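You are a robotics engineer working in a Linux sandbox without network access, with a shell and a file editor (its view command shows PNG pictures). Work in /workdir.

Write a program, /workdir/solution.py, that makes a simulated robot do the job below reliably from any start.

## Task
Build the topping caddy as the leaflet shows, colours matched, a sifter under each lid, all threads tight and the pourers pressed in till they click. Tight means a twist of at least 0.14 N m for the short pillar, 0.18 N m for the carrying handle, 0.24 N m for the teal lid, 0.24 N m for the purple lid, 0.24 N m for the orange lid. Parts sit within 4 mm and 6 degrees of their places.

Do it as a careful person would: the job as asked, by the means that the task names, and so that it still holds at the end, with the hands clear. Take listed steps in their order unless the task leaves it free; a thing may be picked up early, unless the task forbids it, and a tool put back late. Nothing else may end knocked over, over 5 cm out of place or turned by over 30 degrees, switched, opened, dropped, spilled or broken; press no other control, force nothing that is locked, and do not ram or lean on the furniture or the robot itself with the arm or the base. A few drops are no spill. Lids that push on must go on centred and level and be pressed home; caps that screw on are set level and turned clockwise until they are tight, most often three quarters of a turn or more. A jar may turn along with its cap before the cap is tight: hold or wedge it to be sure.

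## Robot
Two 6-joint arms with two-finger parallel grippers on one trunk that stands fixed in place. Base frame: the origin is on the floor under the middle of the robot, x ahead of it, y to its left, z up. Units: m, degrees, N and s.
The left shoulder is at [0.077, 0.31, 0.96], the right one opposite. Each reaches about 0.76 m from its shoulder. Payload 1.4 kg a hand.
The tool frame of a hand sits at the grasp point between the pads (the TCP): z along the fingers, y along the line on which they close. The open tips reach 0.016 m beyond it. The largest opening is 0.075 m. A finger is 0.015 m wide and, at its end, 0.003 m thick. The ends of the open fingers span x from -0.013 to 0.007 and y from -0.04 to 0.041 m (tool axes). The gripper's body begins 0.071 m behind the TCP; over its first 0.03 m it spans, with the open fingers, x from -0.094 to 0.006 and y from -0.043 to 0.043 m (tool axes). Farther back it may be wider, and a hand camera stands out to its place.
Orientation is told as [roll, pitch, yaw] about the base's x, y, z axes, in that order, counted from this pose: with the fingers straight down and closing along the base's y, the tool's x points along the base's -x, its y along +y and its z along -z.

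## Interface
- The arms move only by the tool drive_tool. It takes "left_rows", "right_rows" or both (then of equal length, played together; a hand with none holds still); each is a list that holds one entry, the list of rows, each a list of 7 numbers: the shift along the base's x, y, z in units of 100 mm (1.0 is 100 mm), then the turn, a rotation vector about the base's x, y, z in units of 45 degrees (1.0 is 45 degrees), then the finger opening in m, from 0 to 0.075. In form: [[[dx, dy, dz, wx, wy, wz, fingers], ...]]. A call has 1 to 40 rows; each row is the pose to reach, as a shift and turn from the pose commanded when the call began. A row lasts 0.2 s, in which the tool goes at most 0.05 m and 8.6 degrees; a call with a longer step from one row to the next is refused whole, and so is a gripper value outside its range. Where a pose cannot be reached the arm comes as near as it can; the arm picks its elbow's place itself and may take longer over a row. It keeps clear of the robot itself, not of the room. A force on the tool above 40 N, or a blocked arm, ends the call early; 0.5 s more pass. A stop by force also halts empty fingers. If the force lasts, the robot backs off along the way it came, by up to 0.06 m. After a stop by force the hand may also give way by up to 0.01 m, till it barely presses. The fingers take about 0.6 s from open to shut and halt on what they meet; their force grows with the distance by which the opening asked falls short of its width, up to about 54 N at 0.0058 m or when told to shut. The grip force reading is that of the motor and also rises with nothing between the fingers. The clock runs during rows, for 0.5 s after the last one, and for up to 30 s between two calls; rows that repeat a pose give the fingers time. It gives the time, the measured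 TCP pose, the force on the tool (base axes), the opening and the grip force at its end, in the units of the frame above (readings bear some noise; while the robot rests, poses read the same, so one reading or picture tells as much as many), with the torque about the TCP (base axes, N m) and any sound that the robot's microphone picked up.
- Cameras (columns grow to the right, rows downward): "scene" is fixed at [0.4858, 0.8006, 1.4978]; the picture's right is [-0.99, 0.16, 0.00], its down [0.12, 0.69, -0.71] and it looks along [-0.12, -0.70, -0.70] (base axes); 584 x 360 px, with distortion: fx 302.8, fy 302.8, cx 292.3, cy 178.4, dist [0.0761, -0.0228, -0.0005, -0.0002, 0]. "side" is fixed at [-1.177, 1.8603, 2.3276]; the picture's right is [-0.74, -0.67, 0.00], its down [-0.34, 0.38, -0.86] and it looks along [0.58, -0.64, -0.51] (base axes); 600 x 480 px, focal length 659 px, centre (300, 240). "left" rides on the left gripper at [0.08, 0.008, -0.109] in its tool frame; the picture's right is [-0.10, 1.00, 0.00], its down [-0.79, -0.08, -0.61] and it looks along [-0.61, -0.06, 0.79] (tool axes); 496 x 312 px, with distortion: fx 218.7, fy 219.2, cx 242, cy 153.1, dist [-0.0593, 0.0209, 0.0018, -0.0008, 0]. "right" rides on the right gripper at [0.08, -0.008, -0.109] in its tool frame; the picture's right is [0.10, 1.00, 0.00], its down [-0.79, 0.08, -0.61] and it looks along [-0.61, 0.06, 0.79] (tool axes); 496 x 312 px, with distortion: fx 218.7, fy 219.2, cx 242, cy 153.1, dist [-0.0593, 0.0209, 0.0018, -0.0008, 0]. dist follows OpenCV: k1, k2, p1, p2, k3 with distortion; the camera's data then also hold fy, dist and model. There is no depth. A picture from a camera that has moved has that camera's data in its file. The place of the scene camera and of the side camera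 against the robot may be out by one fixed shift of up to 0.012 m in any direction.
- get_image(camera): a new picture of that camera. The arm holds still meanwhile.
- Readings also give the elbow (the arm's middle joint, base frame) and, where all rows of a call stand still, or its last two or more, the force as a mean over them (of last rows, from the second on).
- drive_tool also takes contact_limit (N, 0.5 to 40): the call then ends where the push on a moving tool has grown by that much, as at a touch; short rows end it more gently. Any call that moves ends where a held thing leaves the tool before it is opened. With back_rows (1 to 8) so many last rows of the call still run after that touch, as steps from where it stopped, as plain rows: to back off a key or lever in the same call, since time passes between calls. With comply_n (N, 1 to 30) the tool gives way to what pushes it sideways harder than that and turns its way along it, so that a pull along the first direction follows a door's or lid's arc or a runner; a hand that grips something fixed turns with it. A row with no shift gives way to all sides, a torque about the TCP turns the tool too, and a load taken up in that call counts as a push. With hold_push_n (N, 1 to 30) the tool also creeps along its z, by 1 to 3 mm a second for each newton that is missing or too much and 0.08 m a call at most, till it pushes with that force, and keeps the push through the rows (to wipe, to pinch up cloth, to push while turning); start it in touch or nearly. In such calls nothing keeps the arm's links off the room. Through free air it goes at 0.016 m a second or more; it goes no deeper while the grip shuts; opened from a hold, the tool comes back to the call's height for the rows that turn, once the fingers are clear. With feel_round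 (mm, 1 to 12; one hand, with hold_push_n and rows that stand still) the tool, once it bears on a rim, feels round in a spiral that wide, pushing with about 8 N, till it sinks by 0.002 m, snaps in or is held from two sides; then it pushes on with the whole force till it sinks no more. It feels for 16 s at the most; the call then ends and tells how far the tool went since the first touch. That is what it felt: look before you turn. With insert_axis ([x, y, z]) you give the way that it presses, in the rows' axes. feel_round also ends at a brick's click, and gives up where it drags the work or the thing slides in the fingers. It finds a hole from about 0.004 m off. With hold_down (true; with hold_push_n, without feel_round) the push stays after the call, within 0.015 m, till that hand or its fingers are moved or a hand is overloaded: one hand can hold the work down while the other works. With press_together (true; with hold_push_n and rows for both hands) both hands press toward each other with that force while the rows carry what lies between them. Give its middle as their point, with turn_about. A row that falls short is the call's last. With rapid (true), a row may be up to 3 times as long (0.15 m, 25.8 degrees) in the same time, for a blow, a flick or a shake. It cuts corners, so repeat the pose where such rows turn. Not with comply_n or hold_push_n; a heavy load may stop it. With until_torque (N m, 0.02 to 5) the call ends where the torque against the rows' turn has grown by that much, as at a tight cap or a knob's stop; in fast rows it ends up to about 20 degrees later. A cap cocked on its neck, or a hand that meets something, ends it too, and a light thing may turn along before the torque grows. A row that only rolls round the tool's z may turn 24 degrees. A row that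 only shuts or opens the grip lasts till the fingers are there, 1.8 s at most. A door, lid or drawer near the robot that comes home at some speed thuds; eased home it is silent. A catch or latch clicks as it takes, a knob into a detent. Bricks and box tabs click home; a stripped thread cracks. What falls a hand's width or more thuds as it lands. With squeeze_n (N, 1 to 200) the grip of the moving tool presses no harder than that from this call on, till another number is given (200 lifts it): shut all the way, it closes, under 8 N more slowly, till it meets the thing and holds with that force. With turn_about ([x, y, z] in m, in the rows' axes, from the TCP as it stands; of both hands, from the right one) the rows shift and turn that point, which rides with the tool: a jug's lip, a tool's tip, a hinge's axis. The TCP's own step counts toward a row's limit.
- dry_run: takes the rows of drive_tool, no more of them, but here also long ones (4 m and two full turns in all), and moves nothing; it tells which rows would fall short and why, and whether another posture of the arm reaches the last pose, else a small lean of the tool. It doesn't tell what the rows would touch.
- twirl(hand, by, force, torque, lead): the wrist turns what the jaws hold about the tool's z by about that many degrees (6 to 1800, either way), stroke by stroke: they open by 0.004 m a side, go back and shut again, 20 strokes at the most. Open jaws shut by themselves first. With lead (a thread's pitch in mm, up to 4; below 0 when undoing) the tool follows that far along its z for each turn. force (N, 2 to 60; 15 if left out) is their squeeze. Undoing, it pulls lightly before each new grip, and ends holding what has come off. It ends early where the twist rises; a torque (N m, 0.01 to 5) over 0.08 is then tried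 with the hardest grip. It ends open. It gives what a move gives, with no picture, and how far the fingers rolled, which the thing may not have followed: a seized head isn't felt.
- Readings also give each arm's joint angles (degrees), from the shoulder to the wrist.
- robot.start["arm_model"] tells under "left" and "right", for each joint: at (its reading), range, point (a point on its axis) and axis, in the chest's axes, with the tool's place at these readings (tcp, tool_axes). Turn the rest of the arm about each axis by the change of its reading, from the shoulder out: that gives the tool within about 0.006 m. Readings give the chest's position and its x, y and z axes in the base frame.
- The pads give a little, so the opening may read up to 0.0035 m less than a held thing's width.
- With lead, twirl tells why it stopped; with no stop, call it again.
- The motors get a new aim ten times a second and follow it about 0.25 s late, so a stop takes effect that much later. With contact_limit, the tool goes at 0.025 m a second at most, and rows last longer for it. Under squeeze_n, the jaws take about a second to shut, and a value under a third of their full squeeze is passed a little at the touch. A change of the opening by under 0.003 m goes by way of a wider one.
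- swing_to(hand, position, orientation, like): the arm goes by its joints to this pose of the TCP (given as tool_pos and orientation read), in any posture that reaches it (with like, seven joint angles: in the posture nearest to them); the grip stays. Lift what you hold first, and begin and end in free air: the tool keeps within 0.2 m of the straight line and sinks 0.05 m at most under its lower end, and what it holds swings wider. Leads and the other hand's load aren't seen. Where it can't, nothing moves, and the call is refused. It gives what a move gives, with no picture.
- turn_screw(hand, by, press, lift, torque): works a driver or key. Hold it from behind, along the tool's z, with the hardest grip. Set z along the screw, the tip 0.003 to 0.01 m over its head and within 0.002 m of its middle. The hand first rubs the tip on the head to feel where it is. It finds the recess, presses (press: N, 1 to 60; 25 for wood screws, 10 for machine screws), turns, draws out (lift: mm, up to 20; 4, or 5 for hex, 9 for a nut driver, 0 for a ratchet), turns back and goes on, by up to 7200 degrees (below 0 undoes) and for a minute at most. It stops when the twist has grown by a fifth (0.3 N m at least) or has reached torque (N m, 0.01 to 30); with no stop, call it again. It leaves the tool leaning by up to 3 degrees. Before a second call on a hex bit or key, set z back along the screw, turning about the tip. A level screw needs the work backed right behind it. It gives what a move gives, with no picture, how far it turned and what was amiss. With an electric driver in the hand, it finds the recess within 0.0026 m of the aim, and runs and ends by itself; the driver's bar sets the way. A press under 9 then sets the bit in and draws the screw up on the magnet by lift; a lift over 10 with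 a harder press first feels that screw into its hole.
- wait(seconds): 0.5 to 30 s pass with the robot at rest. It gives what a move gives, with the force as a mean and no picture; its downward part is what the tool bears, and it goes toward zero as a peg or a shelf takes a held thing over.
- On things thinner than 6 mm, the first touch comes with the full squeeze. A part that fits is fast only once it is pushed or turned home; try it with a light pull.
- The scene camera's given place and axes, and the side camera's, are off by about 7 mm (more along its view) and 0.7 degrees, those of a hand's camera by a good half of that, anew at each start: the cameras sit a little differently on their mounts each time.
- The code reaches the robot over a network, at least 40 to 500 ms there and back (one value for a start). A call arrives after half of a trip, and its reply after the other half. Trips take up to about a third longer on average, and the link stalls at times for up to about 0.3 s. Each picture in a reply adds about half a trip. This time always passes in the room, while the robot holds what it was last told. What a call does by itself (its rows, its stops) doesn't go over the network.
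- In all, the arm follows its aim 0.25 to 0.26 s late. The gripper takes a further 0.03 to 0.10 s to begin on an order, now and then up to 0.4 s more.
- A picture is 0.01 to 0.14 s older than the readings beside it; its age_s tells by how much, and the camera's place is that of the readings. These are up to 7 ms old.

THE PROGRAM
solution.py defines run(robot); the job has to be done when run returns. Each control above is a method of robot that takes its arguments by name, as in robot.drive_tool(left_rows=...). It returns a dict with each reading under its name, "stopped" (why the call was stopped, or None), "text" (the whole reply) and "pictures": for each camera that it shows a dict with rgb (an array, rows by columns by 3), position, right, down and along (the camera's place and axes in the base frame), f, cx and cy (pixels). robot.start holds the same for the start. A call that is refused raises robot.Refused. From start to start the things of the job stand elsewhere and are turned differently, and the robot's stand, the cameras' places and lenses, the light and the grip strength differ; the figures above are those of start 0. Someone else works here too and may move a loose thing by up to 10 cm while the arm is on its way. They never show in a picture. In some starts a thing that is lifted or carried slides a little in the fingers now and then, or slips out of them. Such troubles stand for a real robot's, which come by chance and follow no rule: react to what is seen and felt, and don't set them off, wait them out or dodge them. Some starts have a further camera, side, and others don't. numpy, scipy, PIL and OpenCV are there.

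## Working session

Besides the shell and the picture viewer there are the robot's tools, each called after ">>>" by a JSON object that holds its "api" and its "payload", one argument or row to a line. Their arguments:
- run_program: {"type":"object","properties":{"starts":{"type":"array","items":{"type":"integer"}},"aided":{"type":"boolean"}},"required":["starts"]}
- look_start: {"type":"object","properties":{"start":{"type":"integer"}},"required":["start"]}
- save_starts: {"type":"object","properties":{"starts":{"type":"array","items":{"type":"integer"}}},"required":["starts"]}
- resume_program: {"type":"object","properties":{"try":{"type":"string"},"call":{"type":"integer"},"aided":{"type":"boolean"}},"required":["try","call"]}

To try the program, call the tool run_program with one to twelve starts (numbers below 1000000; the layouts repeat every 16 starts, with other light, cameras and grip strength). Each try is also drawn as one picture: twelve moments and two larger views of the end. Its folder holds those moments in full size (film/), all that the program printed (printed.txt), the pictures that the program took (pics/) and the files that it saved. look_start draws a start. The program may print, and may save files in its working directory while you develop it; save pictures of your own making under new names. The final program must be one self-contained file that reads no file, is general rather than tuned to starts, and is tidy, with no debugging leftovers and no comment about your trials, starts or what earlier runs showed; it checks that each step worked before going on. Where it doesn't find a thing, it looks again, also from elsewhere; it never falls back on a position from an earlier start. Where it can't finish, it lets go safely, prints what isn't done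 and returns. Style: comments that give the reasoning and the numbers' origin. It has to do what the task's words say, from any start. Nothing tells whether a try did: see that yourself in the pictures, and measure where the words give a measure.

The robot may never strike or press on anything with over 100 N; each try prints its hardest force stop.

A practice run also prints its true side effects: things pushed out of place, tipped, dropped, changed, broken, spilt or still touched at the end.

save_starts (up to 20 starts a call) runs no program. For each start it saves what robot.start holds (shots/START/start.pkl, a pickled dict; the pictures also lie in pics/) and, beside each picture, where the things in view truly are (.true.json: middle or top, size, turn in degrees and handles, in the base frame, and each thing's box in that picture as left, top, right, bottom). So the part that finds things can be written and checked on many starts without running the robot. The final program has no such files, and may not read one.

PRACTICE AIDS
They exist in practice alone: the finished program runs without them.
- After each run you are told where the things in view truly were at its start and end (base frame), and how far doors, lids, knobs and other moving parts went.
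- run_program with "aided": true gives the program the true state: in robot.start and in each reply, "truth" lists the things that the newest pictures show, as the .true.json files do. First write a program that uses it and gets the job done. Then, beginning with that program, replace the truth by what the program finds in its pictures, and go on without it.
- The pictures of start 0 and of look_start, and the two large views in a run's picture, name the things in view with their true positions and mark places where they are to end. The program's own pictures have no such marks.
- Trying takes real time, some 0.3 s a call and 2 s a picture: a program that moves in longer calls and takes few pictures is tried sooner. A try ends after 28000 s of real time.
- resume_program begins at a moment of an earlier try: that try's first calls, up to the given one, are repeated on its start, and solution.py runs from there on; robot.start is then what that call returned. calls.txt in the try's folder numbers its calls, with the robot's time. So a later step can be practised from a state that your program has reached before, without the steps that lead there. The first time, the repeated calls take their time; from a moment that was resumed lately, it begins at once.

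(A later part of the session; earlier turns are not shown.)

>>> {"api": "run_program", "payload": {
  "starts": [77,78,79,80,81,82,83,84,85,86,87,88],
  "aided": false
}}

```text
start 77: the program ran to its end; ended at 1795 s after 861 calls; force stops 0; side effects: none; picture: runs/039_start77/film.png
truly, at the start (base frame, m): caddy base middle [0.522, 0.073, 0.757], turned -84.0 degrees; guard plate middle [0.575, 0.357, 0.751], turned -89.0 degrees; green cruet middle [0.69, -0.212, 0.807], turned -95.0 degrees; red cruet middle [0.679, -0.318, 0.807], turned -129.0 degrees; yellow cruet middle [0.668, -0.072, 0.807], turned -85.0 degrees; teal shaker middle [0.436, 0.371, 0.784], turned -82.0 degrees; sifter insert middle [0.339, 0.211, 0.749], turned -92.0 degrees; purple shaker middle [0.444, 0.486, 0.784], turned -83.0 degrees; sifter insert middle [0.336, 0.356, 0.749], turned -71.0 degrees; orange shaker middle [0.427, 0.298, 0.784], turned -69.0 degrees; sifter insert middle [0.366, 0.468, 0.749], turned -44.0 degrees; short pillar middle [0.363, -0.129, 0.768], turned -54.0 degrees; carrying handle middle [0.535, -0.32, 0.813], turned -90.0 degrees; green pourer middle [0.535, -0.26, 0.776], turned -90.0 degrees; red pourer middle [0.535, -0.14, 0.776], turned -90.0 degrees; yellow pourer middle [0.535, -0.2, 0.776], turned -90.0 degrees
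truly, at the end (base frame, m): caddy base middle [0.441, 0.061, 0.757], turned -95.0 degrees; guard plate middle [0.442, 0.061, 0.801], turned -96.0 degrees; green cruet middle [0.5, 0.134, 0.819], turned -57.0 degrees; red cruet middle [0.493, 0.056, 0.819], turned 18.0 degrees; yellow cruet middle [0.485, -0.022, 0.819], turned -71.0 degrees; teal shaker middle [0.398, 0.145, 0.796], turned 28.0 degrees; sifter insert middle [0.391, 0.066, 0.841], turned 64.0 degrees; purple shaker middle [0.391, 0.065, 0.796], turned 63.0 degrees; sifter insert middle [0.381, -0.01, 0.841], turned -110.0 degrees; orange shaker middle [0.381, -0.01, 0.796], turned -61.0 degrees; sifter insert middle [0.399, 0.145, 0.841], turned 4.0 degrees; short pillar middle [0.441, 0.061, 0.793], turned -30.0 degrees; carrying handle middle [0.441, 0.061, 0.879], turned -6.0 degrees; green pourer middle [0.5, 0.134, 0.903], turned -50.0 degrees; red pourer middle [0.493, 0.056, 0.903], turned 28.0 degrees; yellow pourer middle [0.485, -0.022, 0.903], turned -68.0 degrees
the caddy is built

start 78: the program ran to its end; ended at 1629 s after 839 calls; force stops 0; side effects: none; picture: runs/039_start78/film.png
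truly, at the start (base frame, m): caddy base middle [0.484, 0.078, 0.757], turned -80.0 degrees; guard plate middle [0.57, 0.345, 0.751], turned -90.0 degrees; green cruet middle [0.7, -0.227, 0.807], turned -130.0 degrees; red cruet middle [0.619, -0.297, 0.807], turned -117.0 degrees; yellow cruet middle [0.644, -0.091, 0.807], turned -102.0 degrees; teal shaker middle [0.439, 0.338, 0.784], turned -98.0 degrees; sifter insert middle [0.336, 0.253, 0.749], turned -86.0 degrees; purple shaker middle [0.43, 0.446, 0.784], turned -70.0 degrees; sifter insert middle [0.354, 0.356, 0.749], turned -74.0 degrees; orange shaker middle [0.43, 0.26, 0.784], turned -64.0 degrees; sifter insert middle [0.347, 0.438, 0.749], turned -48.0 degrees; short pillar middle [0.334, -0.128, 0.768], turned -65.0 degrees; carrying handle middle [0.535, -0.32, 0.813], turned -90.0 degrees; green pourer middle [0.535, -0.26, 0.776], turned -90.0 degrees; red pourer middle [0.535, -0.14, 0.776], turned -90.0 degrees; yellow pourer middle [0.535, -0.2, 0.776], turned -90.0 degrees
truly, at the end (base frame, m): caddy base middle [0.428, -0.002, 0.757], turned -104.0 degrees; guard plate middle [0.427, -0.002, 0.801], turned -104.0 degrees; green cruet middle [0.495, 0.06, 0.819], turned -111.0 degrees; red cruet middle [0.478, -0.013, 0.819], turned 52.0 degrees; yellow cruet middle [0.458, -0.091, 0.819], turned -95.0 degrees; teal shaker middle [0.397, 0.084, 0.796], turned -2.0 degrees; sifter insert middle [0.397, 0.084, 0.841], turned -49.0 degrees; purple shaker middle [0.377, 0.01, 0.796], turned 48.0 degrees; sifter insert middle [0.377, 0.01, 0.841], turned 23.0 degrees; orange shaker middle [0.357, -0.066, 0.796], turned 0.0 degrees; sifter insert middle [0.357, -0.066, 0.841], turned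 -75.0 degrees; carrying handle middle [0.428, -0.002, 0.879], turned -33.0 degrees; green pourer middle [0.495, 0.06, 0.903], turned -56.0 degrees; red pourer middle [0.478, -0.013, 0.903], turned -96.0 degrees; yellow pourer middle [0.458, -0.091, 0.903], turned -74.0 degrees; teal lid middle [0.397, 0.084, 0.842], turned -87.0 degrees
the caddy is built

start 79: the program ran to its end; ended at 1932 s after 873 calls; force stops 0; side effects: none; picture: runs/039_start79/film.png
truly, at the start (base frame, m): caddy base middle [0.52, 0.058, 0.757], turned -84.0 degrees; guard plate middle [0.592, 0.387, 0.751], turned -95.0 degrees; green cruet middle [0.752, -0.077, 0.807], turned -111.0 degrees; red cruet middle [0.628, -0.32, 0.807], turned -118.0 degrees; yellow cruet middle [0.615, -0.148, 0.807], turned -113.0 degrees; teal shaker middle [0.432, 0.341, 0.784], turned -64.0 degrees; sifter insert middle [0.351, 0.169, 0.749], turned -102.0 degrees; purple shaker middle [0.443, 0.437, 0.784], turned -58.0 degrees; sifter insert middle [0.349, 0.325, 0.749], turned -82.0 degrees; orange shaker middle [0.432, 0.261, 0.784], turned -56.0 degrees; sifter insert middle [0.35, 0.482, 0.749], turned -37.0 degrees; short pillar middle [0.356, -0.161, 0.768], turned -81.0 degrees; carrying handle middle [0.535, -0.32, 0.813], turned -90.0 degrees; green pourer middle [0.535, -0.26, 0.776], turned -90.0 degrees; red pourer middle [0.535, -0.14, 0.776], turned -90.0 degrees; yellow pourer middle [0.535, -0.2, 0.776], turned -90.0 degrees
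truly, at the end (base frame, m): caddy base middle [0.42, 0.005, 0.757], turned -97.0 degrees; guard plate middle [0.421, 0.005, 0.801], turned -96.0 degrees; green cruet middle [0.481, 0.077, 0.819], turned -117.0 degrees; red cruet middle [0.472, 0.0, 0.819], turned 36.0 degrees; yellow cruet middle [0.461, -0.079, 0.819], turned -100.0 degrees; teal shaker middle [0.377, 0.089, 0.796], turned 161.0 degrees; sifter insert middle [0.368, 0.012, 0.841], turned 73.0 degrees; purple shaker middle [0.368, 0.013, 0.796], turned 90.0 degrees; orange shaker middle [0.361, -0.067, 0.796], turned 92.0 degrees; sifter insert middle [0.377, 0.089, 0.841], turned 14.0 degrees; short pillar middle [0.42, 0.005, 0.793], turned -18.0 degrees; carrying handle middle [0.42, 0.005, 0.879], turned -34.0 degrees; green pourer middle [0.481, 0.077, 0.903], turned -53.0 degrees; red pourer middle [0.472, 0.0, 0.903], turned -80.0 degrees; yellow pourer middle [0.461, -0.079, 0.903], turned -73.0 degrees; teal lid middle [0.377, 0.089, 0.842], turned 96.0 degrees
the red cruet slipped out of the fingers; trying again
the teal shaker slipped out of the fingers; trying again
the orange shaker is jammed; trying again
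the caddy is built

start 80: the program ran to its end; ended at 524 s after 213 calls; force stops 0; side effects: none; picture: runs/039_start80/film.png
truly, at the start (base frame, m): caddy base middle [0.478, 0.062, 0.757], turned -89.0 degrees; guard plate middle [0.589, 0.401, 0.751], turned -92.0 degrees; green cruet middle [0.737, -0.113, 0.807], turned -141.0 degrees; red cruet middle [0.732, -0.255, 0.807], turned -139.0 degrees; yellow cruet middle [0.621, -0.153, 0.807], turned -144.0 degrees; teal shaker middle [0.45, 0.37, 0.784], turned -66.0 degrees; sifter insert middle [0.342, 0.268, 0.749], turned -85.0 degrees; purple shaker middle [0.449, 0.497, 0.784], turned -83.0 degrees; sifter insert middle [0.349, 0.351, 0.749], turned -70.0 degrees; orange shaker middle [0.423, 0.251, 0.784], turned -62.0 degrees; sifter insert middle [0.371, 0.483, 0.749], turned -46.0 degrees; short pillar middle [0.449, -0.102, 0.768], turned -113.0 degrees; carrying handle middle [0.535, -0.32, 0.813], turned -90.0 degrees; green pourer middle [0.535, -0.26, 0.776], turned -90.0 degrees; red pourer middle [0.535, -0.14, 0.776], turned -90.0 degrees; yellow pourer middle [0.535, -0.2, 0.776], turned -90.0 degrees
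truly, at the end (base frame, m): caddy base middle [0.418, -0.01, 0.757], turned -103.0 degrees; guard plate middle [0.418, -0.01, 0.801], turned -103.0 degrees; green cruet middle [0.737, -0.113, 0.807], turned -141.0 degrees; red cruet middle [0.732, -0.255, 0.807], turned -139.0 degrees; yellow cruet middle [0.621, -0.153, 0.807], turned -144.0 degrees; teal shaker middle [0.45, 0.37, 0.784], turned -66.0 degrees; sifter insert middle [0.342, 0.268, 0.749], turned -85.0 degrees; purple shaker middle [0.449, 0.497, 0.784], turned -83.0 degrees; sifter insert middle [0.349, 0.351, 0.749], turned -70.0 degrees; orange shaker middle [0.423, 0.251, 0.784], turned -62.0 degrees; sifter insert middle [0.371, 0.483, 0.749], turned -46.0 degrees; short pillar middle [0.418, -0.01, 0.793], turned -110.0 degrees; carrying handle middle [0.594, -0.342, 0.763], turned -92.0 degrees; green pourer middle [0.535, -0.26, 0.776], turned -90.0 degrees; red pourer middle [0.535, -0.14, 0.776], turned -90.0 degrees; yellow pourer middle [0.535, -0.2, 0.776], turned -90.0 degrees
the handle has slid in the fingers; trying again
neither arm can get at the handle; trying again
neither arm can get at the handle; trying again
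neither arm can get at the handle; trying again
neither arm can get at the handle; trying again
giving up: neither arm can get at the handle
not done or not checked: handle, red cruet, green cruet, yellow cruet, red pourer, green pourer, yellow pourer, purple shaker, orange shaker, teal shaker, sifter 1, sifter 2, sifter 3, purple lid, orange lid, teal lid

start 81: the program ran to its end; ended at 1639 s after 802 calls; force stops 0; side effects: none; picture: runs/039_start81/film.png
truly, at the start (base frame, m): caddy base middle [0.513, 0.073, 0.757], turned -94.0 degrees; guard plate middle [0.595, 0.353, 0.751], turned -102.0 degrees; green cruet middle [0.616, -0.225, 0.807], turned -117.0 degrees; red cruet middle [0.632, -0.351, 0.807], turned -82.0 degrees; yellow cruet middle [0.673, -0.06, 0.807], turned -86.0 degrees; teal shaker middle [0.43, 0.373, 0.784], turned -73.0 degrees; sifter insert middle [0.336, 0.276, 0.749], turned -91.0 degrees; purple shaker middle [0.428, 0.464, 0.784], turned -95.0 degrees; sifter insert middle [0.345, 0.343, 0.749], turned -82.0 degrees; orange shaker middle [0.418, 0.255, 0.784], turned -80.0 degrees; sifter insert middle [0.354, 0.454, 0.749], turned -67.0 degrees; short pillar middle [0.432, -0.108, 0.768], turned -56.0 degrees; carrying handle middle [0.535, -0.32, 0.813], turned -90.0 degrees; green pourer middle [0.535, -0.26, 0.776], turned -90.0 degrees; red pourer middle [0.535, -0.14, 0.776], turned -90.0 degrees; yellow pourer middle [0.535, -0.2, 0.776], turned -90.0 degrees
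truly, at the end (base frame, m): caddy base middle [0.43, -0.013, 0.757], turned -107.0 degrees; guard plate middle [0.43, -0.013, 0.801], turned -107.0 degrees; green cruet middle [0.502, 0.046, 0.819], turned -86.0 degrees; red cruet middle [0.479, -0.029, 0.819], turned 93.0 degrees; yellow cruet middle [0.456, -0.103, 0.819], turned -81.0 degrees; teal shaker middle [0.403, 0.075, 0.796], turned -18.0 degrees; sifter insert middle [0.382, 0.0, 0.841], turned 69.0 degrees; purple shaker middle [0.381, 0.001, 0.796], turned 48.0 degrees; sifter insert middle [0.358, -0.072, 0.841], turned -111.0 degrees; orange shaker middle [0.358, -0.072, 0.796], turned -31.0 degrees; sifter insert middle [0.403, 0.075, 0.841], turned -71.0 degrees; short pillar middle [0.43, -0.013, 0.793], turned -40.0 degrees; carrying handle middle [0.43, -0.013, 0.879], turned -32.0 degrees; green pourer middle [0.502, 0.046, 0.903], turned -11.0 degrees; red pourer middle [0.479, -0.029, 0.903], turned -106.0 degrees; yellow pourer middle [0.456, -0.103, 0.903], turned -75.0 degrees
the caddy is built

start 82: the program ran to its end; ended at 1600 s after 795 calls; force stops 0; side effects: none; picture: runs/039_start82/film.png
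truly, at the start (base frame, m): caddy base middle [0.498, 0.074, 0.757], turned -106.0 degrees; guard plate middle [0.595, 0.382, 0.751], turned -89.0 degrees; green cruet middle [0.635, -0.225, 0.807], turned -134.0 degrees; red cruet middle [0.733, -0.268, 0.807], turned -112.0 degrees; yellow cruet middle [0.622, -0.125, 0.807], turned -127.0 degrees; teal shaker middle [0.454, 0.342, 0.784], turned -66.0 degrees; sifter insert middle [0.347, 0.252, 0.749], turned -101.0 degrees; purple shaker middle [0.455, 0.497, 0.784], turned -71.0 degrees; sifter insert middle [0.346, 0.35, 0.749], turned -58.0 degrees; orange shaker middle [0.423, 0.265, 0.784], turned -69.0 degrees; sifter insert middle [0.373, 0.464, 0.749], turned -47.0 degrees; short pillar middle [0.331, -0.119, 0.768], turned -54.0 degrees; carrying handle middle [0.535, -0.32, 0.813], turned -90.0 degrees; green pourer middle [0.535, -0.26, 0.776], turned -90.0 degrees; red pourer middle [0.535, -0.14, 0.776], turned -90.0 degrees; yellow pourer middle [0.535, -0.2, 0.776], turned -90.0 degrees
truly, at the end (base frame, m): caddy base middle [0.437, 0.021, 0.757], turned -103.0 degrees; guard plate middle [0.438, 0.021, 0.801], turned -104.0 degrees; green cruet middle [0.505, 0.084, 0.819], turned -131.0 degrees; red cruet middle [0.488, 0.008, 0.819], turned -11.0 degrees; yellow cruet middle [0.469, -0.068, 0.819], turned -115.0 degrees; teal shaker middle [0.406, 0.11, 0.796], turned 1.0 degrees; sifter insert middle [0.388, 0.034, 0.841], turned 35.0 degrees; purple shaker middle [0.388, 0.034, 0.796], turned 75.0 degrees; sifter insert middle [0.369, -0.043, 0.841], turned -76.0 degrees; orange shaker middle [0.369, -0.043, 0.796], turned -26.0 degrees; sifter insert middle [0.406, 0.109,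 0.841], turned -44.0 degrees; short pillar middle [0.437, 0.021, 0.793], turned -23.0 degrees; carrying handle middle [0.437, 0.021, 0.879], turned -38.0 degrees; green pourer middle [0.505, 0.084, 0.903], turned -47.0 degrees; red pourer middle [0.488, 0.008, 0.903], turned -21.0 degrees; yellow pourer middle [0.469, -0.068, 0.903], turned -73.0 degrees
the caddy is built

start 83: the program ran to its end; ended at 1689 s after 792 calls; force stops 0; side effects: none; picture: runs/039_start83/film.png
truly, at the start (base frame, m): caddy base middle [0.544, 0.056, 0.757], turned -96.0 degrees; guard plate middle [0.605, 0.382, 0.751], turned -102.0 degrees; green cruet middle [0.719, -0.193, 0.807], turned -79.0 degrees; red cruet middle [0.686, -0.305, 0.807], turned -125.0 degrees; yellow cruet middle [0.641, -0.134, 0.807], turned -110.0 degrees; teal shaker middle [0.427, 0.346, 0.784], turned -64.0 degrees; sifter insert middle [0.381, 0.177, 0.749], turned -104.0 degrees; purple shaker middle [0.431, 0.43, 0.784], turned -56.0 degrees; sifter insert middle [0.353, 0.35, 0.749], turned -70.0 degrees; orange shaker middle [0.44, 0.252, 0.784], turned -34.0 degrees; sifter insert middle [0.352, 0.443, 0.749], turned -52.0 degrees; short pillar middle [0.363, -0.129, 0.768], turned -117.0 degrees; carrying handle middle [0.535, -0.32, 0.813], turned -90.0 degrees; green pourer middle [0.535, -0.26, 0.776], turned -90.0 degrees; red pourer middle [0.535, -0.14, 0.776], turned -90.0 degrees; yellow pourer middle [0.535, -0.2, 0.776], turned -90.0 degrees
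truly, at the end (base frame, m): caddy base middle [0.429, 0.007, 0.757], turned -99.0 degrees; guard plate middle [0.43, 0.007, 0.801], turned -100.0 degrees; green cruet middle [0.492, 0.075, 0.819], turned -70.0 degrees; red cruet middle [0.481, -0.001, 0.819], turned 15.0 degrees; yellow cruet middle [0.466, -0.079, 0.819], turned -98.0 degrees; teal shaker middle [0.391, 0.093, 0.796], turned -21.0 degrees; sifter insert middle [0.379, 0.016, 0.841], turned 85.0 degrees; purple shaker middle [0.379, 0.015, 0.796], turned 101.0 degrees; sifter insert middle [0.365, -0.061, 0.841], turned -72.0 degrees; orange shaker middle [0.366, -0.061, 0.796], turned 40.0 degrees; sifter insert middle [0.392, 0.093, 0.841], turned -68.0 degrees; short pillar middle [0.429, 0.007, 0.793], turned -49.0 degrees; carrying handle middle [0.429, 0.007, 0.879], turned -36.0 degrees; green pourer middle [0.492, 0.075, 0.903], turned -55.0 degrees; red pourer middle [0.481, -0.001, 0.903], turned -74.0 degrees; yellow pourer middle [0.466, -0.079, 0.903], turned -74.0 degrees
the caddy is built

start 84: the program ran to its end; ended at 1879 s after 848 calls; force stops 0; side effects: none; picture: runs/039_start84/film.png
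truly, at the start (base frame, m): caddy base middle [0.478, 0.076, 0.757], turned -89.0 degrees; guard plate middle [0.604, 0.366, 0.751], turned -95.0 degrees; green cruet middle [0.628, -0.234, 0.807], turned -107.0 degrees; red cruet middle [0.746, -0.199, 0.807], turned -98.0 degrees; yellow cruet middle [0.67, -0.054, 0.807], turned -109.0 degrees; teal shaker middle [0.443, 0.371, 0.784], turned -62.0 degrees; sifter insert middle [0.341, 0.209, 0.749], turned -100.0 degrees; purple shaker middle [0.431, 0.472, 0.784], turned -62.0 degrees; sifter insert middle [0.359, 0.339, 0.749], turned -62.0 degrees; orange shaker middle [0.428, 0.249, 0.784], turned -69.0 degrees; sifter insert middle [0.343, 0.42, 0.749], turned -61.0 degrees; short pillar middle [0.371, -0.129, 0.768], turned -57.0 degrees; carrying handle middle [0.535, -0.32, 0.813], turned -90.0 degrees; green pourer middle [0.535, -0.26, 0.776], turned -90.0 degrees; red pourer middle [0.535, -0.14, 0.776], turned -90.0 degrees; yellow pourer middle [0.535, -0.2, 0.776], turned -90.0 degrees
truly, at the end (base frame, m): caddy base middle [0.429, -0.015, 0.757], turned -106.0 degrees; guard plate middle [0.429, -0.015, 0.801], turned -106.0 degrees; green cruet middle [0.502, 0.045, 0.819], turned -75.0 degrees; red cruet middle [0.477, -0.03, 0.819], turned 9.0 degrees; yellow cruet middle [0.455, -0.105, 0.819], turned -105.0 degrees; teal shaker middle [0.402, 0.074, 0.796], turned 28.0 degrees; purple shaker middle [0.379, -0.001, 0.796], turned 84.0 degrees; sifter insert middle [0.356, -0.076, 0.841], turned -91.0 degrees; orange shaker middle [0.356, -0.076, 0.796], turned 1.0 degrees; sifter insert middle [0.402, 0.074, 0.841], turned -61.0 degrees; carrying handle middle [0.429, -0.015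, 0.879], turned -51.0 degrees; green pourer middle [0.502, 0.045, 0.903], turned -56.0 degrees; red pourer middle [0.477, -0.03, 0.903], turned -106.0 degrees; yellow pourer middle [0.455, -0.105, 0.903], turned -75.0 degrees; teal lid middle [0.402, 0.074, 0.842], turned -76.0 degrees; purple lid middle [0.379, -0.001, 0.842], turned 24.0 degrees
the plate slipped out of the fingers; trying again
the orange shaker slipped out of the fingers; trying again
the purple shaker is jammed; trying again
the caddy is built

start 85: the program ran to its end; ended at 1623 s after 789 calls; force stops 0; side effects: none; picture: runs/039_start85/film.png
truly, at the start (base frame, m): caddy base middle [0.552, 0.108, 0.757], turned -94.0 degrees; guard plate middle [0.593, 0.453, 0.751], turned -83.0 degrees; green cruet middle [0.61, -0.173, 0.807], turned -95.0 degrees; red cruet middle [0.675, -0.268, 0.807], turned -104.0 degrees; yellow cruet middle [0.637, -0.089, 0.807], turned -102.0 degrees; teal shaker middle [0.446, 0.388, 0.784], turned -85.0 degrees; sifter insert middle [0.465, 0.282, 0.749], turned -90.0 degrees; purple shaker middle [0.44, 0.507, 0.784], turned -57.0 degrees; sifter insert middle [0.404, 0.317, 0.749], turned -91.0 degrees; orange shaker middle [0.397, 0.214, 0.784], turned -86.0 degrees; sifter insert middle [0.351, 0.468, 0.749], turned -32.0 degrees; short pillar middle [0.475, -0.064, 0.768], turned -82.0 degrees; carrying handle middle [0.535, -0.27, 0.813], turned -90.0 degrees; green pourer middle [0.535, -0.21, 0.776], turned -90.0 degrees; red pourer middle [0.535, -0.09, 0.776], turned -90.0 degrees; yellow pourer middle [0.535, -0.15, 0.776], turned -90.0 degrees
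truly, at the end (base frame, m): caddy base middle [0.422, 0.015, 0.757], turned -102.0 degrees; guard plate middle [0.423, 0.015, 0.801], turned -102.0 degrees; green cruet middle [0.488, 0.08, 0.819], turned -22.0 degrees; red cruet middle [0.472, 0.005, 0.819], turned 27.0 degrees; yellow cruet middle [0.455, -0.073, 0.819], turned -93.0 degrees; teal shaker middle [0.389, 0.102, 0.796], turned 15.0 degrees; purple shaker middle [0.373, 0.027, 0.796], turned 65.0 degrees; orange shaker middle [0.354, -0.05, 0.796], turned -3.0 degrees; sifter insert middle [0.389, 0.102, 0.841], turned -32.0 degrees; short pillar middle [0.422, 0.015, 0.793], turned -67.0 degrees; carrying handle middle [0.422, 0.015, 0.879], turned -38.0 degrees; green pourer middle [0.488, 0.08, 0.903], turned -59.0 degrees; red pourer middle [0.472, 0.005, 0.903], turned -115.0 degrees; yellow pourer middle [0.455, -0.073, 0.903], turned -77.0 degrees; teal lid middle [0.389, 0.102, 0.842], turned -122.0 degrees; purple lid middle [0.373, 0.027, 0.842], turned -14.0 degrees
the caddy is built

start 86: the program ran to its end; ended at 1682 s after 830 calls; force stops 0; side effects: none; picture: runs/039_start86/film.png
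truly, at the start (base frame, m): caddy base middle [0.509, 0.08, 0.757], turned -94.0 degrees; guard plate middle [0.615, 0.353, 0.751], turned -100.0 degrees; green cruet middle [0.634, -0.236, 0.807], turned -87.0 degrees; red cruet middle [0.604, -0.367, 0.807], turned -145.0 degrees; yellow cruet middle [0.66, -0.137, 0.807], turned -86.0 degrees; teal shaker middle [0.438, 0.367, 0.784], turned -47.0 degrees; sifter insert middle [0.376, 0.258, 0.749], turned -102.0 degrees; purple shaker middle [0.43, 0.476, 0.784], turned -67.0 degrees; sifter insert middle [0.344, 0.335, 0.749], turned -65.0 degrees; orange shaker middle [0.452, 0.271, 0.784], turned -61.0 degrees; sifter insert middle [0.345, 0.464, 0.749], turned -60.0 degrees; short pillar middle [0.421, -0.101, 0.768], turned -58.0 degrees; carrying handle middle [0.535, -0.32, 0.813], turned -90.0 degrees; green pourer middle [0.535, -0.26, 0.776], turned -90.0 degrees; red pourer middle [0.535, -0.14, 0.776], turned -90.0 degrees; yellow pourer middle [0.535, -0.2, 0.776], turned -90.0 degrees
truly, at the end (base frame, m): caddy base middle [0.422, -0.007, 0.757], turned -99.0 degrees; guard plate middle [0.423, -0.007, 0.801], turned -100.0 degrees; green cruet middle [0.486, 0.061, 0.819], turned -7.0 degrees; red cruet middle [0.473, -0.017, 0.819], turned 31.0 degrees; yellow cruet middle [0.46, -0.093, 0.819], turned -75.0 degrees; teal shaker middle [0.384, 0.078, 0.796], turned 98.0 degrees; purple shaker middle [0.371, 0.002, 0.796], turned 12.0 degrees; sifter insert middle [0.358, -0.077, 0.841], turned -102.0 degrees; orange shaker middle [0.358, -0.076, 0.796], turned -44.0 degrees; sifter insert middle [0.384, 0.078, 0.841], turned -12.0 degrees; short pillar middle [0.422, -0.007, 0.793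], turned -24.0 degrees; carrying handle middle [0.422, -0.007, 0.879], turned -31.0 degrees; green pourer middle [0.486, 0.061, 0.903], turned -55.0 degrees; red pourer middle [0.473, -0.017, 0.903], turned -89.0 degrees; yellow pourer middle [0.46, -0.093, 0.903], turned -75.0 degrees; teal lid middle [0.384, 0.078, 0.842], turned 61.0 degrees
the purple shaker is jammed; trying again
the caddy is built

start 87: the program ran to its end; ended at 1590 s after 799 calls; force stops 0; side effects: none; picture: runs/039_start87/film.png
truly, at the start (base frame, m): caddy base middle [0.544, 0.068, 0.757], turned -107.0 degrees; guard plate middle [0.624, 0.365, 0.751], turned -88.0 degrees; green cruet middle [0.617, -0.211, 0.807], turned -108.0 degrees; red cruet middle [0.632, -0.334, 0.807], turned -95.0 degrees; yellow cruet middle [0.647, -0.129, 0.807], turned -108.0 degrees; teal shaker middle [0.458, 0.353, 0.784], turned -95.0 degrees; sifter insert middle [0.349, 0.22, 0.749], turned -73.0 degrees; purple shaker middle [0.463, 0.426, 0.784], turned -75.0 degrees; sifter insert middle [0.345, 0.304, 0.749], turned -67.0 degrees; orange shaker middle [0.438, 0.278, 0.784], turned -52.0 degrees; sifter insert middle [0.37, 0.443, 0.749], turned -28.0 degrees; short pillar middle [0.366, -0.156, 0.768], turned -59.0 degrees; carrying handle middle [0.535, -0.32, 0.813], turned -90.0 degrees; green pourer middle [0.535, -0.26, 0.776], turned -90.0 degrees; red pourer middle [0.535, -0.14, 0.776], turned -90.0 degrees; yellow pourer middle [0.535, -0.2, 0.776], turned -90.0 degrees
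truly, at the end (base frame, m): caddy base middle [0.43, 0.005, 0.757], turned -102.0 degrees; guard plate middle [0.43, 0.005, 0.801], turned -102.0 degrees; green cruet middle [0.498, 0.072, 0.819], turned -35.0 degrees; red cruet middle [0.479, -0.007, 0.819], turned 63.0 degrees; yellow cruet middle [0.463, -0.083, 0.819], turned -97.0 degrees; teal shaker middle [0.397, 0.092, 0.796], turned 28.0 degrees; sifter insert middle [0.381, 0.016, 0.841], turned 25.0 degrees; purple shaker middle [0.38, 0.016, 0.796], turned 22.0 degrees; sifter insert middle [0.362, -0.061, 0.841], turned -58.0 degrees; orange shaker middle [0.362, -0.06, 0.796], turned 2.0 degrees; sifter insert middle [0.396, 0.091, 0.841], turned 4.0 degrees; short pillar middle [0.43, 0.005, 0.793], turned 4.0 degrees; carrying handle middle [0.43, 0.005, 0.879], turned -32.0 degrees; green pourer middle [0.498, 0.072, 0.903], turned -55.0 degrees; red pourer middle [0.479, -0.007, 0.903], turned -81.0 degrees; yellow pourer middle [0.463, -0.083, 0.903], turned -73.0 degrees
the caddy is built

start 88: the program ran to its end; ended at 1775 s after 844 calls; force stops 0; side effects: none; picture: runs/039_start88/film.png
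truly, at the start (base frame, m): caddy base middle [0.494, 0.07, 0.757], turned -110.0 degrees; guard plate middle [0.578, 0.355, 0.751], turned -87.0 degrees; green cruet middle [0.684, -0.219, 0.807], turned -134.0 degrees; red cruet middle [0.649, -0.297, 0.807], turned -107.0 degrees; yellow cruet middle [0.645, -0.127, 0.807], turned -106.0 degrees; teal shaker middle [0.446, 0.375, 0.784], turned -90.0 degrees; sifter insert middle [0.345, 0.254, 0.749], turned -99.0 degrees; purple shaker middle [0.43, 0.45, 0.784], turned -70.0 degrees; sifter insert middle [0.349, 0.324, 0.749], turned -47.0 degrees; orange shaker middle [0.435, 0.286, 0.784], turned -73.0 degrees; sifter insert middle [0.353, 0.436, 0.749], turned -33.0 degrees; short pillar middle [0.436, -0.101, 0.768], turned -96.0 degrees; carrying handle middle [0.535, -0.32, 0.813], turned -90.0 degrees; green pourer middle [0.535, -0.26, 0.776], turned -90.0 degrees; red pourer middle [0.535, -0.14, 0.776], turned -90.0 degrees; yellow pourer middle [0.535, -0.2, 0.776], turned -90.0 degrees
truly, at the end (base frame, m): caddy base middle [0.424, -0.025, 0.757], turned -103.0 degrees; guard plate middle [0.424, -0.025, 0.801], turned -103.0 degrees; green cruet middle [0.493, 0.039, 0.819], turned -133.0 degrees; red cruet middle [0.474, -0.036, 0.819], turned 39.0 degrees; yellow cruet middle [0.456, -0.113, 0.819], turned -96.0 degrees; teal shaker middle [0.391, 0.062, 0.796], turned 59.0 degrees; sifter insert middle [0.375, -0.013, 0.841], turned 10.0 degrees; purple shaker middle [0.375, -0.013, 0.796], turned 22.0 degrees; sifter insert middle [0.356, -0.091, 0.841], turned -65.0 degrees; orange shaker middle [0.357, -0.091, 0.796], turned -27.0 degrees; sifter insert middle [0.39, 0.062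, 0.841], turned 17.0 degrees; short pillar middle [0.424, -0.025, 0.793], turned -89.0 degrees; carrying handle middle [0.424, -0.025, 0.879], turned -37.0 degrees; green pourer middle [0.493, 0.039, 0.903], turned -56.0 degrees; red pourer middle [0.474, -0.036, 0.903], turned -120.0 degrees; yellow pourer middle [0.456, -0.113, 0.903], turned -76.0 degrees
the teal shaker is jammed; trying again
the caddy is built
```

```bash
cd /workdir/runs/039_start80; ls; cat printed.txt; tail -40 calls.txt | cut -c1-220; ls pics | tail -30
```

```text
calls.txt
film
film.png
pics
printed.txt
solution.py
the handle has slid in the fingers; trying again
neither arm can get at the handle; trying again
neither arm can get at the handle; trying again
neither arm can get at the handle; trying again
neither arm can get at the handle; trying again
giving up: neither arm can get at the handle
not done or not checked: handle, red cruet, green cruet, yellow cruet, red pourer, green pourer, yellow pourer, purple shaker, orange shaker, teal shaker, sifter 1, sifter 2, sifter 3, purple lid, orange lid, teal lid
174 387.6 s drive_tool
175 388.7 s drive_tool
176 389.8 s drive_tool
177 392.0 s drive_tool
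178 395.1 s drive_tool
179 398.9 s drive_tool
180 399.1 s get_image
181 406.3 s drive_tool
182 406.5 s get_image
183 409.6 s drive_tool
184 409.8 s get_image
185 414.3 s drive_tool
186 414.5 s get_image
187 417.7 s drive_tool
188 417.9 s get_image
189 421.6 s drive_tool
190 421.8 s get_image
191 435.3 s drive_tool
192 435.4 s get_image
193 439.2 s drive_tool
194 452.3 s drive_tool
195 452.4 s get_image
196 456.9 s drive_tool
197 457.1 s get_image
198 460.8 s drive_tool
199 473.7 s drive_tool
200 474.0 s get_image
201 478.3 s drive_tool
202 478.5 s get_image
203 482.2 s drive_tool
204 494.8 s drive_tool
205 494.9 s get_image
206 499.4 s drive_tool
207 499.5 s get_image
208 503.2 s drive_tool
209 515.5 s drive_tool
210 515.6 s get_image
211 519.9 s drive_tool
212 520.1 s get_image
213 523.8 s drive_tool
216_right.json
216_right.png
218_right.json
218_right.png
220_right.json
220_right.png
223_right.json
223_right.png
225_right.json
225_right.png
227_right.json
227_right.png
229_right.json
229_right.png
233_right.json
233_right.png
235_right.json
235_right.png
239_right.json
239_right.png
241_right.json
241_right.png
244_right.json
244_right.png
247_right.json
247_right.png
250_right.json
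250_right.png
252_right.json
252_right.png
```

View /workdir/runs/039_start80/film.png

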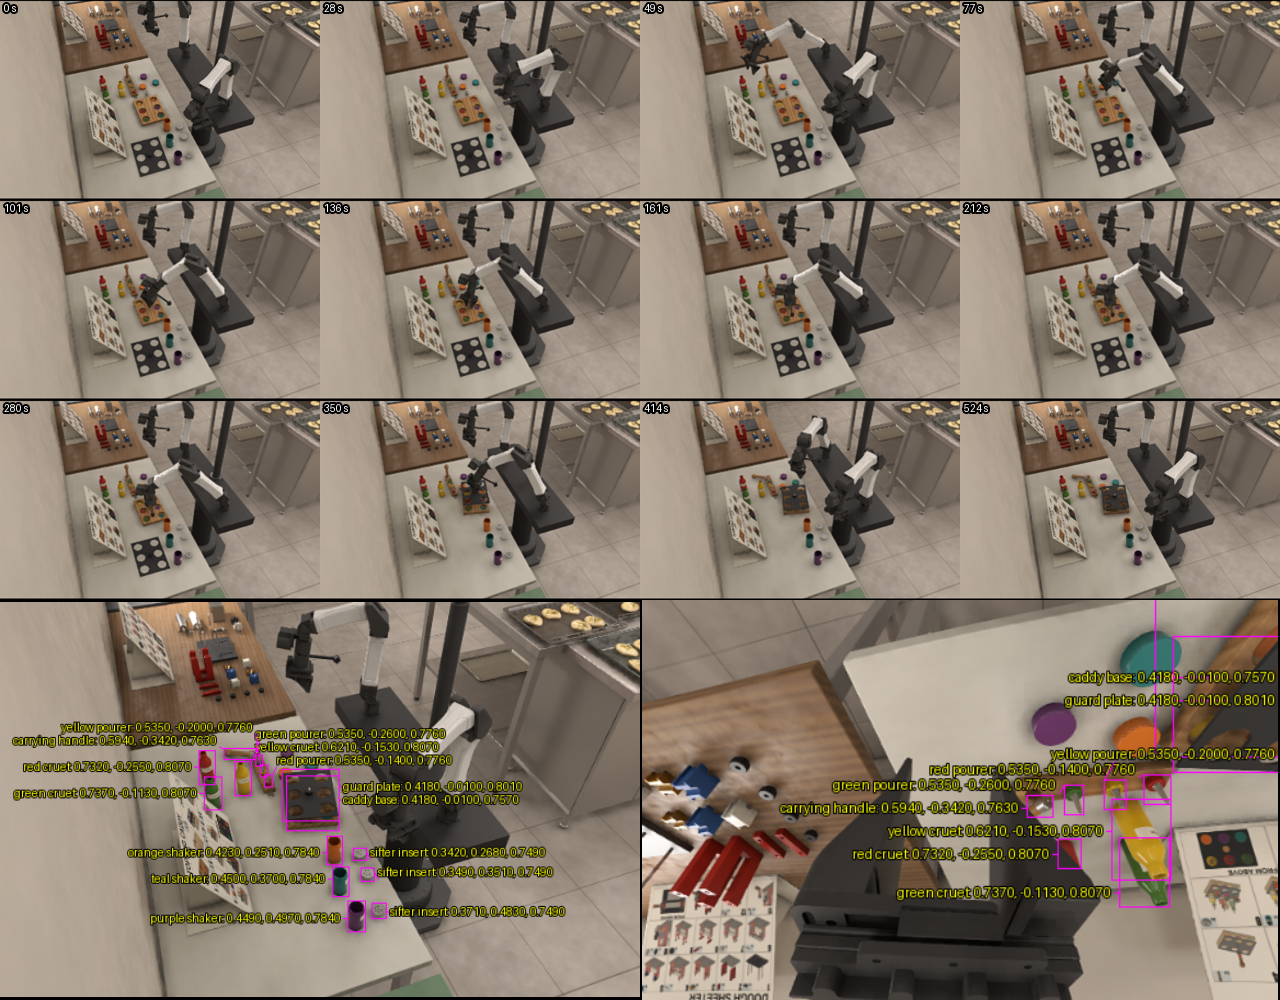

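View /workdir/runs/039_start79/film.png

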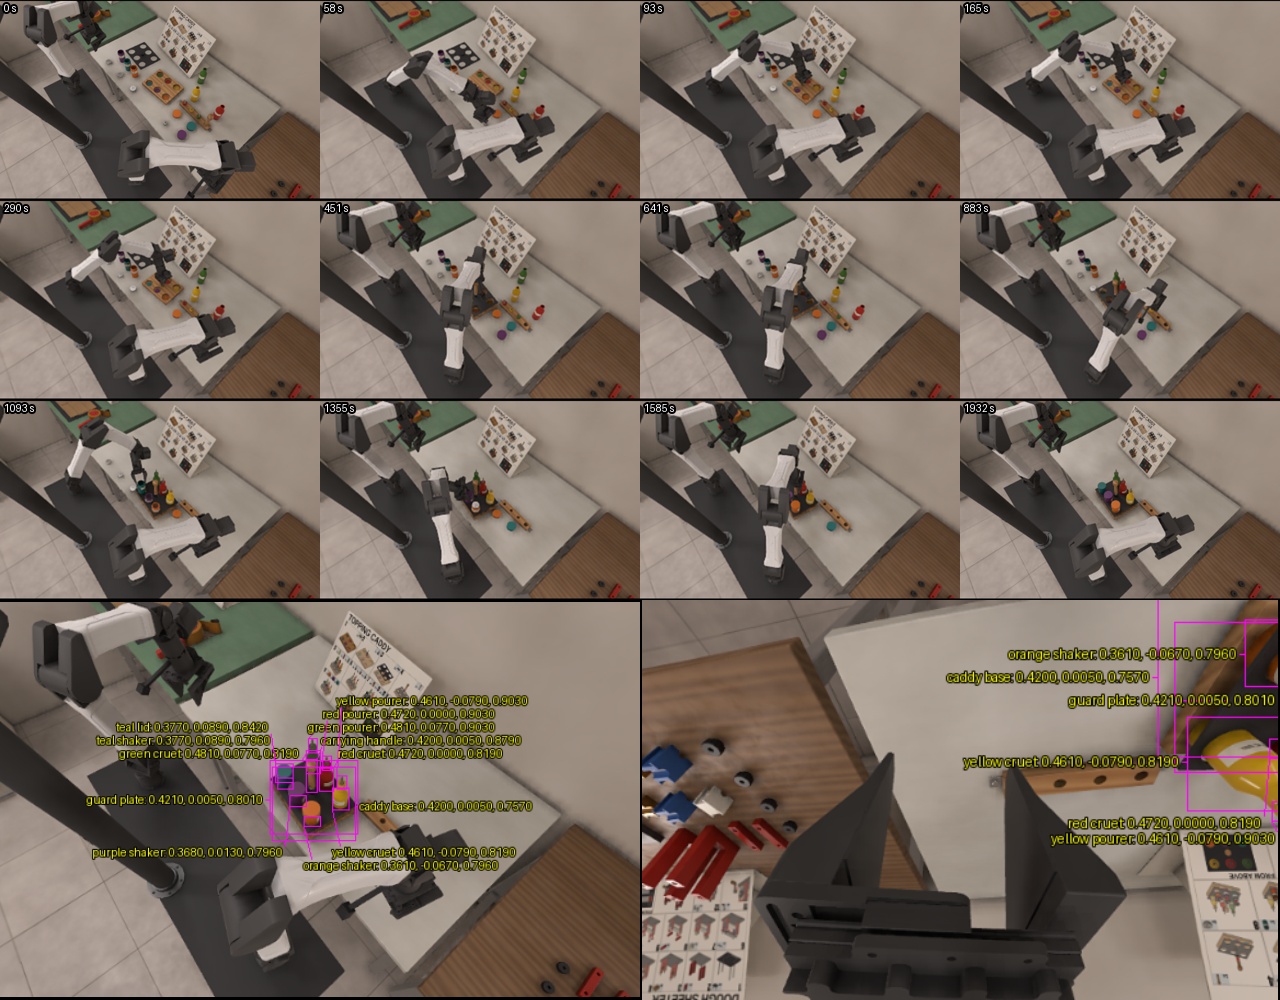

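```bash
cd /workdir; grep -l "jammed" runs/03[5-8]*/log.txt; sed -n 742,762p runs/038_start70/log.txt | cut -c1-220; cat dev/pc.py; cd dev; python3 pc.py 038_start70 1810 1830 right "purple shaker"; python3 pc.py 038_start70 1810 1830 left "purple shaker"
```

```text
runs/038_start70/log.txt
[1776]    stroke -58 0.04 [-3.5, 0.4, 8.3]  ? [376   2 796] -33.0 1
[1781]    stroke -81 0.02 [-3.0, 0.0, 7.1]  ? [376   2 796] -34.0 1
[1786]    stroke -80 0.06 [-3.7, -0.4, 6.9]  ? [376   2 796] -35.0 0
[1791]    stroke -80 0.02 [-3.1, 1.3, 7.3]  ? [376   2 796] -36.0 0
[1796]    stroke -81 0.03 [-3.8, 0.1, 6.9]  ? [376   2 796] -129.0 1
[1801]    stroke -80 0.02 [-2.4, 0.0, 7.1]  ? [376   1 796] 112.0 0
[1806]    stroke -80 0.04 [-4.1, 1.4, 7.7]  ? [377   3 796] -6.0 1
[1810] DONE purple lid [-0. -0.  0.] t0.0 ? [377   4 796] -6.0 0 [426  -9 757] -103.0 0 wall 2981 cpu 279
## checkpoint done22 call 1810 t=3274.4
[1810] score purple shaker 0.97
[1810] plan purple shaker left h 86 lean 45 head -14 tilt 0
[1812]    see l base 31/53 s 1.2 [ 0.6 -0.8 -0.2  0.  -0.  -0. ]
[1812]    see l purple shaker 86/97 s 1.2 [ 0.3 -0.  -0.7  0.3  0.2 -0. ]
the purple shaker is jammed; trying again
[1821] TROUBLE the purple shaker is jammed
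## checkpoint trouble1821 call 1821 t=3292.4
[1827]    see r base 33/71 s 1.7 [ 3.1  4.1 -1.2  0.  -0.   0.4]
[1827]    see r purple shaker 65/70 s 1.4 [-0.5 -3.   3.8  0.5 -0.2  0. ]
[1828] score purple shaker 0.97
[1828] plan purple shaker right h 86 lean 45 head 7 tilt 0
[1830]    see r base 31/40 s 1.1 [ 1.4  0.2 -0.1  0.  -0.  -0.1]
import lib,sys
from lib import *
st,log=loadrun(sys.argv[1]); s=sys.argv[4]
for i in range(int(sys.argv[2]),int(sys.argv[3])+1):
    n,k,r=log[i-1]
    if s+'_tool_pos' in r:
        rows=k.get(s+'_rows'); 
        print(i,n,len(rows[0]) if rows else '',r['time_s'],r[s+'_tool_pos'],r[s+'_orientation'],r[s+'_grip_width'],r[s+'_gripper_force'],r[s+'_wrist_force'],(r['stopped'] or '')[:50],[l for l in r['text'].split('\n') if l.startswith('heard')],
          [(t['centre'],t['tilt']) for t in r.get('truth') or [] if len(sys.argv)>5 and t['name']==sys.argv[5]])
1811 drive_tool  3279.5 [0.2988, -0.4006, 0.9704] [-1.1, -9.9, -17.1] 0.014 0.1 [-0.3, -0.1, 0.8]  [] [([0.377, 0.004, 0.796], 0)]
1813 drive_tool  3281.3 [0.2988, -0.4005, 0.9704] [-1.2, -9.9, -17.1] 0.014 0.1 [0.2, 0.8, -0.2]  [] [([0.377, 0.004, 0.796], 0)]
1814 drive_tool  3282.9 [0.2988, -0.4006, 0.9704] [-1.2, -9.9, -17.1] 0.014 0.2 [-0.1, -0.5, 0.3]  [] [([0.377, 0.004, 0.796], 0)]
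1815 drive_tool  3284.4 [0.2988, -0.4006, 0.9704] [-1.2, -9.9, -17.1] 0.014 0.0 [-0.2, 0.4, 0.7]  [] [([0.377, 0.004, 0.796], 0)]
1816 drive_tool  3285.4 [0.2988, -0.4006, 0.9704] [-1.2, -9.9, -17.1] 0.014 0.1 [1.1, 0.4, -1.2]  [] [([0.375, 0.002, 0.796], 0)]
1817 drive_tool  3286.8 [0.2987, -0.4006, 0.9704] [-1.2, -9.9, -17.2] 0.014 0.0 [0.3, -0.4, 0.0]  [] [([0.375, 0.002, 0.807], 0)]
1818 drive_tool  3288.2 [0.2988, -0.4006, 0.9704] [-1.2, -9.9, -17.1] 0.014 0.0 [0.0, -0.6, 0.1]  [] [([0.374, 0.004, 0.817], 0)]
1819 drive_tool  3289.6 [0.2988, -0.4006, 0.9704] [-1.2, -9.9, -17.1] 0.014 0.1 [-0.3, 0.0, 0.2]  [] [([0.375, 0.004, 0.827], 0)]
1820 drive_tool  3291.0 [0.2988, -0.4006, 0.9704] [-1.2, -9.9, -17.1] 0.014 0.0 [0.7, -1.3, 0.3]  [] [([0.374, 0.004, 0.83], 1)]
1821 drive_tool  3292.4 [0.2988, -0.4006, 0.9704] [-1.2, -9.9, -17.1] 0.014 0.1 [0.5, 0.0, 0.0]  [] [([0.374, 0.004, 0.831], 1)]
1822 drive_tool  3293.3 [0.2988, -0.4006, 0.9704] [-1.2, -9.9, -17.1] 0.014 0.1 [0.1, -0.3, 0.4]  [] [([0.374, 0.004, 0.83], 1)]
1823 drive_tool  3294.3 [0.2988, -0.4006, 0.9704] [-1.2, -9.9, -17.1] 0.014 0.0 [0.6, 0.4, -0.4]  [] [([0.376, 0.002, 0.796], 0)]
1824 drive_tool  3296.3 [0.2988, -0.4006, 0.9704] [-1.2, -9.9, -17.1] 0.014 0.0 [-0.3, -0.7, 0.1]  [] [([0.376, 0.002, 0.796], 0)]
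1825 drive_tool  3300.4 [0.2988, -0.4006, 0.9704] [-1.2, -9.9, -17.1] 0.014 0.0 [0.3, 0.2, -0.3]  [] [([0.376, 0.002, 0.796], 0)]
1826 drive_tool 15 3304.0 [0.3685, -0.0433, 0.9474] [-0.6, -9.9, 39.5] 0.014 0.0 [-1.1, -1.1, -1.0]  [] [([0.376, 0.002, 0.796], 0)]
1828 drive_tool 15 3308.2 [0.3005, -0.4002, 0.9695] [-1.0, -9.6, -16.3] 0.014 0.1 [-2.6, 1.0, -1.6]  [] [([0.376, 0.002, 0.796], 0)]
1829 drive_tool 19 3313.6 [0.3537, -0.0002, 0.8827] [-0.2, -45.3, 6.5] 0.0656 0.0 [0.1, -1.7, 0.2]  [] [([0.376, 0.002, 0.796], 0)]
1811 drive_tool 16 3279.5 [0.3564, 0.0108, 0.8804] [2.3, -43.3, -16.4] 0.065 0.1 [-0.4, 0.7, -0.1]  [] [([0.377, 0.004, 0.796], 0)]
1813 drive_tool 3 3281.3 [0.3653, 0.0081, 0.8638] [1.0, -43.9, -14.6] 0.065 0.1 [0.6, 1.1, 0.0]  [] [([0.377, 0.004, 0.796], 0)]
1814 drive_tool 5 3282.9 [0.3751, 0.0064, 0.8395] [1.0, -43.9, -14.5] 0.065 0.1 [-1.1, -0.6, 0.6]  [] [([0.377, 0.004, 0.796], 0)]
1815 drive_tool 1 3284.4 [0.3753, 0.006, 0.8394] [0.8, -43.8, -14.9] 0.0512 55.5 [-1.1, -0.2, 0.4]  [] [([0.377, 0.004, 0.796], 0)]
1816 drive_tool 2 3285.4 [0.3725, 0.0023, 0.84] [1.4, -43.8, -15.7] 0.0512 55.8 [0.6, -0.8, -0.2]  [] [([0.375, 0.002, 0.796], 0)]
1817 drive_tool 4 3286.8 [0.3737, 0.0046, 0.8505] [1.2, -43.9, -15.1] 0.0512 55.4 [-0.9, 1.1, -3.5]  [] [([0.375, 0.002, 0.807], 0)]
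1818 drive_tool 4 3288.2 [0.3734, 0.0059, 0.8605] [1.3, -43.6, -15.1] 0.0512 55.8 [-0.3, 0.1, -1.8]  [] [([0.374, 0.004, 0.817], 0)]
1819 drive_tool 4 3289.6 [0.3731, 0.0054, 0.871] [1.3, -43.5, -15.1] 0.0512 56.0 [-0.7, 0.3, -1.6]  [] [([0.375, 0.004, 0.827], 0)]
1820 drive_tool 4 3291.0 [0.3727, 0.0059, 0.8744] [1.0, -43.1, -14.9] 0.0512 55.9 [1.0, 0.8, -8.2]  [] [([0.374, 0.004, 0.83], 1)]
1821 drive_tool 4 3292.4 [0.3724, 0.0053, 0.8752] [1.2, -42.8, -15.1] 0.0512 56.1 [1.5, 0.5, -8.9]  [] [([0.374, 0.004, 0.831], 1)]
1822 drive_tool 2 3293.3 [0.372, 0.0051, 0.8739] [1.3, -42.6, -15.3] 0.0512 55.7 [1.1, 0.0, -1.6]  [] [([0.374, 0.004, 0.83], 1)]
1823 drive_tool 1 3294.3 [0.3721, 0.0043, 0.8748] [1.4, -42.7, -15.2] 0.065 0.0 [-0.1, 0.2, -0.5]  [] [([0.376, 0.002, 0.796], 0)]
1824 drive_tool 7 3296.3 [0.3565, 0.0087, 0.9164] [1.4, -42.7, -15.5] 0.065 0.0 [0.8, 0.1, -0.4]  [] [([0.376, 0.002, 0.796], 0)]
1825 drive_tool 17 3300.4 [0.2928, 0.399, 0.9696] [0.6, -9.0, 16.2] 0.065 0.0 [-0.4, -1.4, -1.8]  [] [([0.376, 0.002, 0.796], 0)]
1826 drive_tool  3304.0 [0.2925, 0.3991, 0.97] [0.6, -9.0, 16.2] 0.065 0.1 [0.5, -0.2, -1.2]  [] [([0.376, 0.002, 0.796], 0)]
1828 drive_tool  3308.2 [0.2925, 0.3991, 0.9701] [0.6, -9.0, 16.2] 0.065 0.2 [0.6, 0.0, -0.1]  [] [([0.376, 0.002, 0.796], 0)]
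1829 drive_tool  3313.6 [0.2925, 0.3992, 0.9702] [0.6, -9.1, 16.2] 0.065 0.0 [0.1, 0.5, -0.4]  [] [([0.376, 0.002, 0.796], 0)]
```

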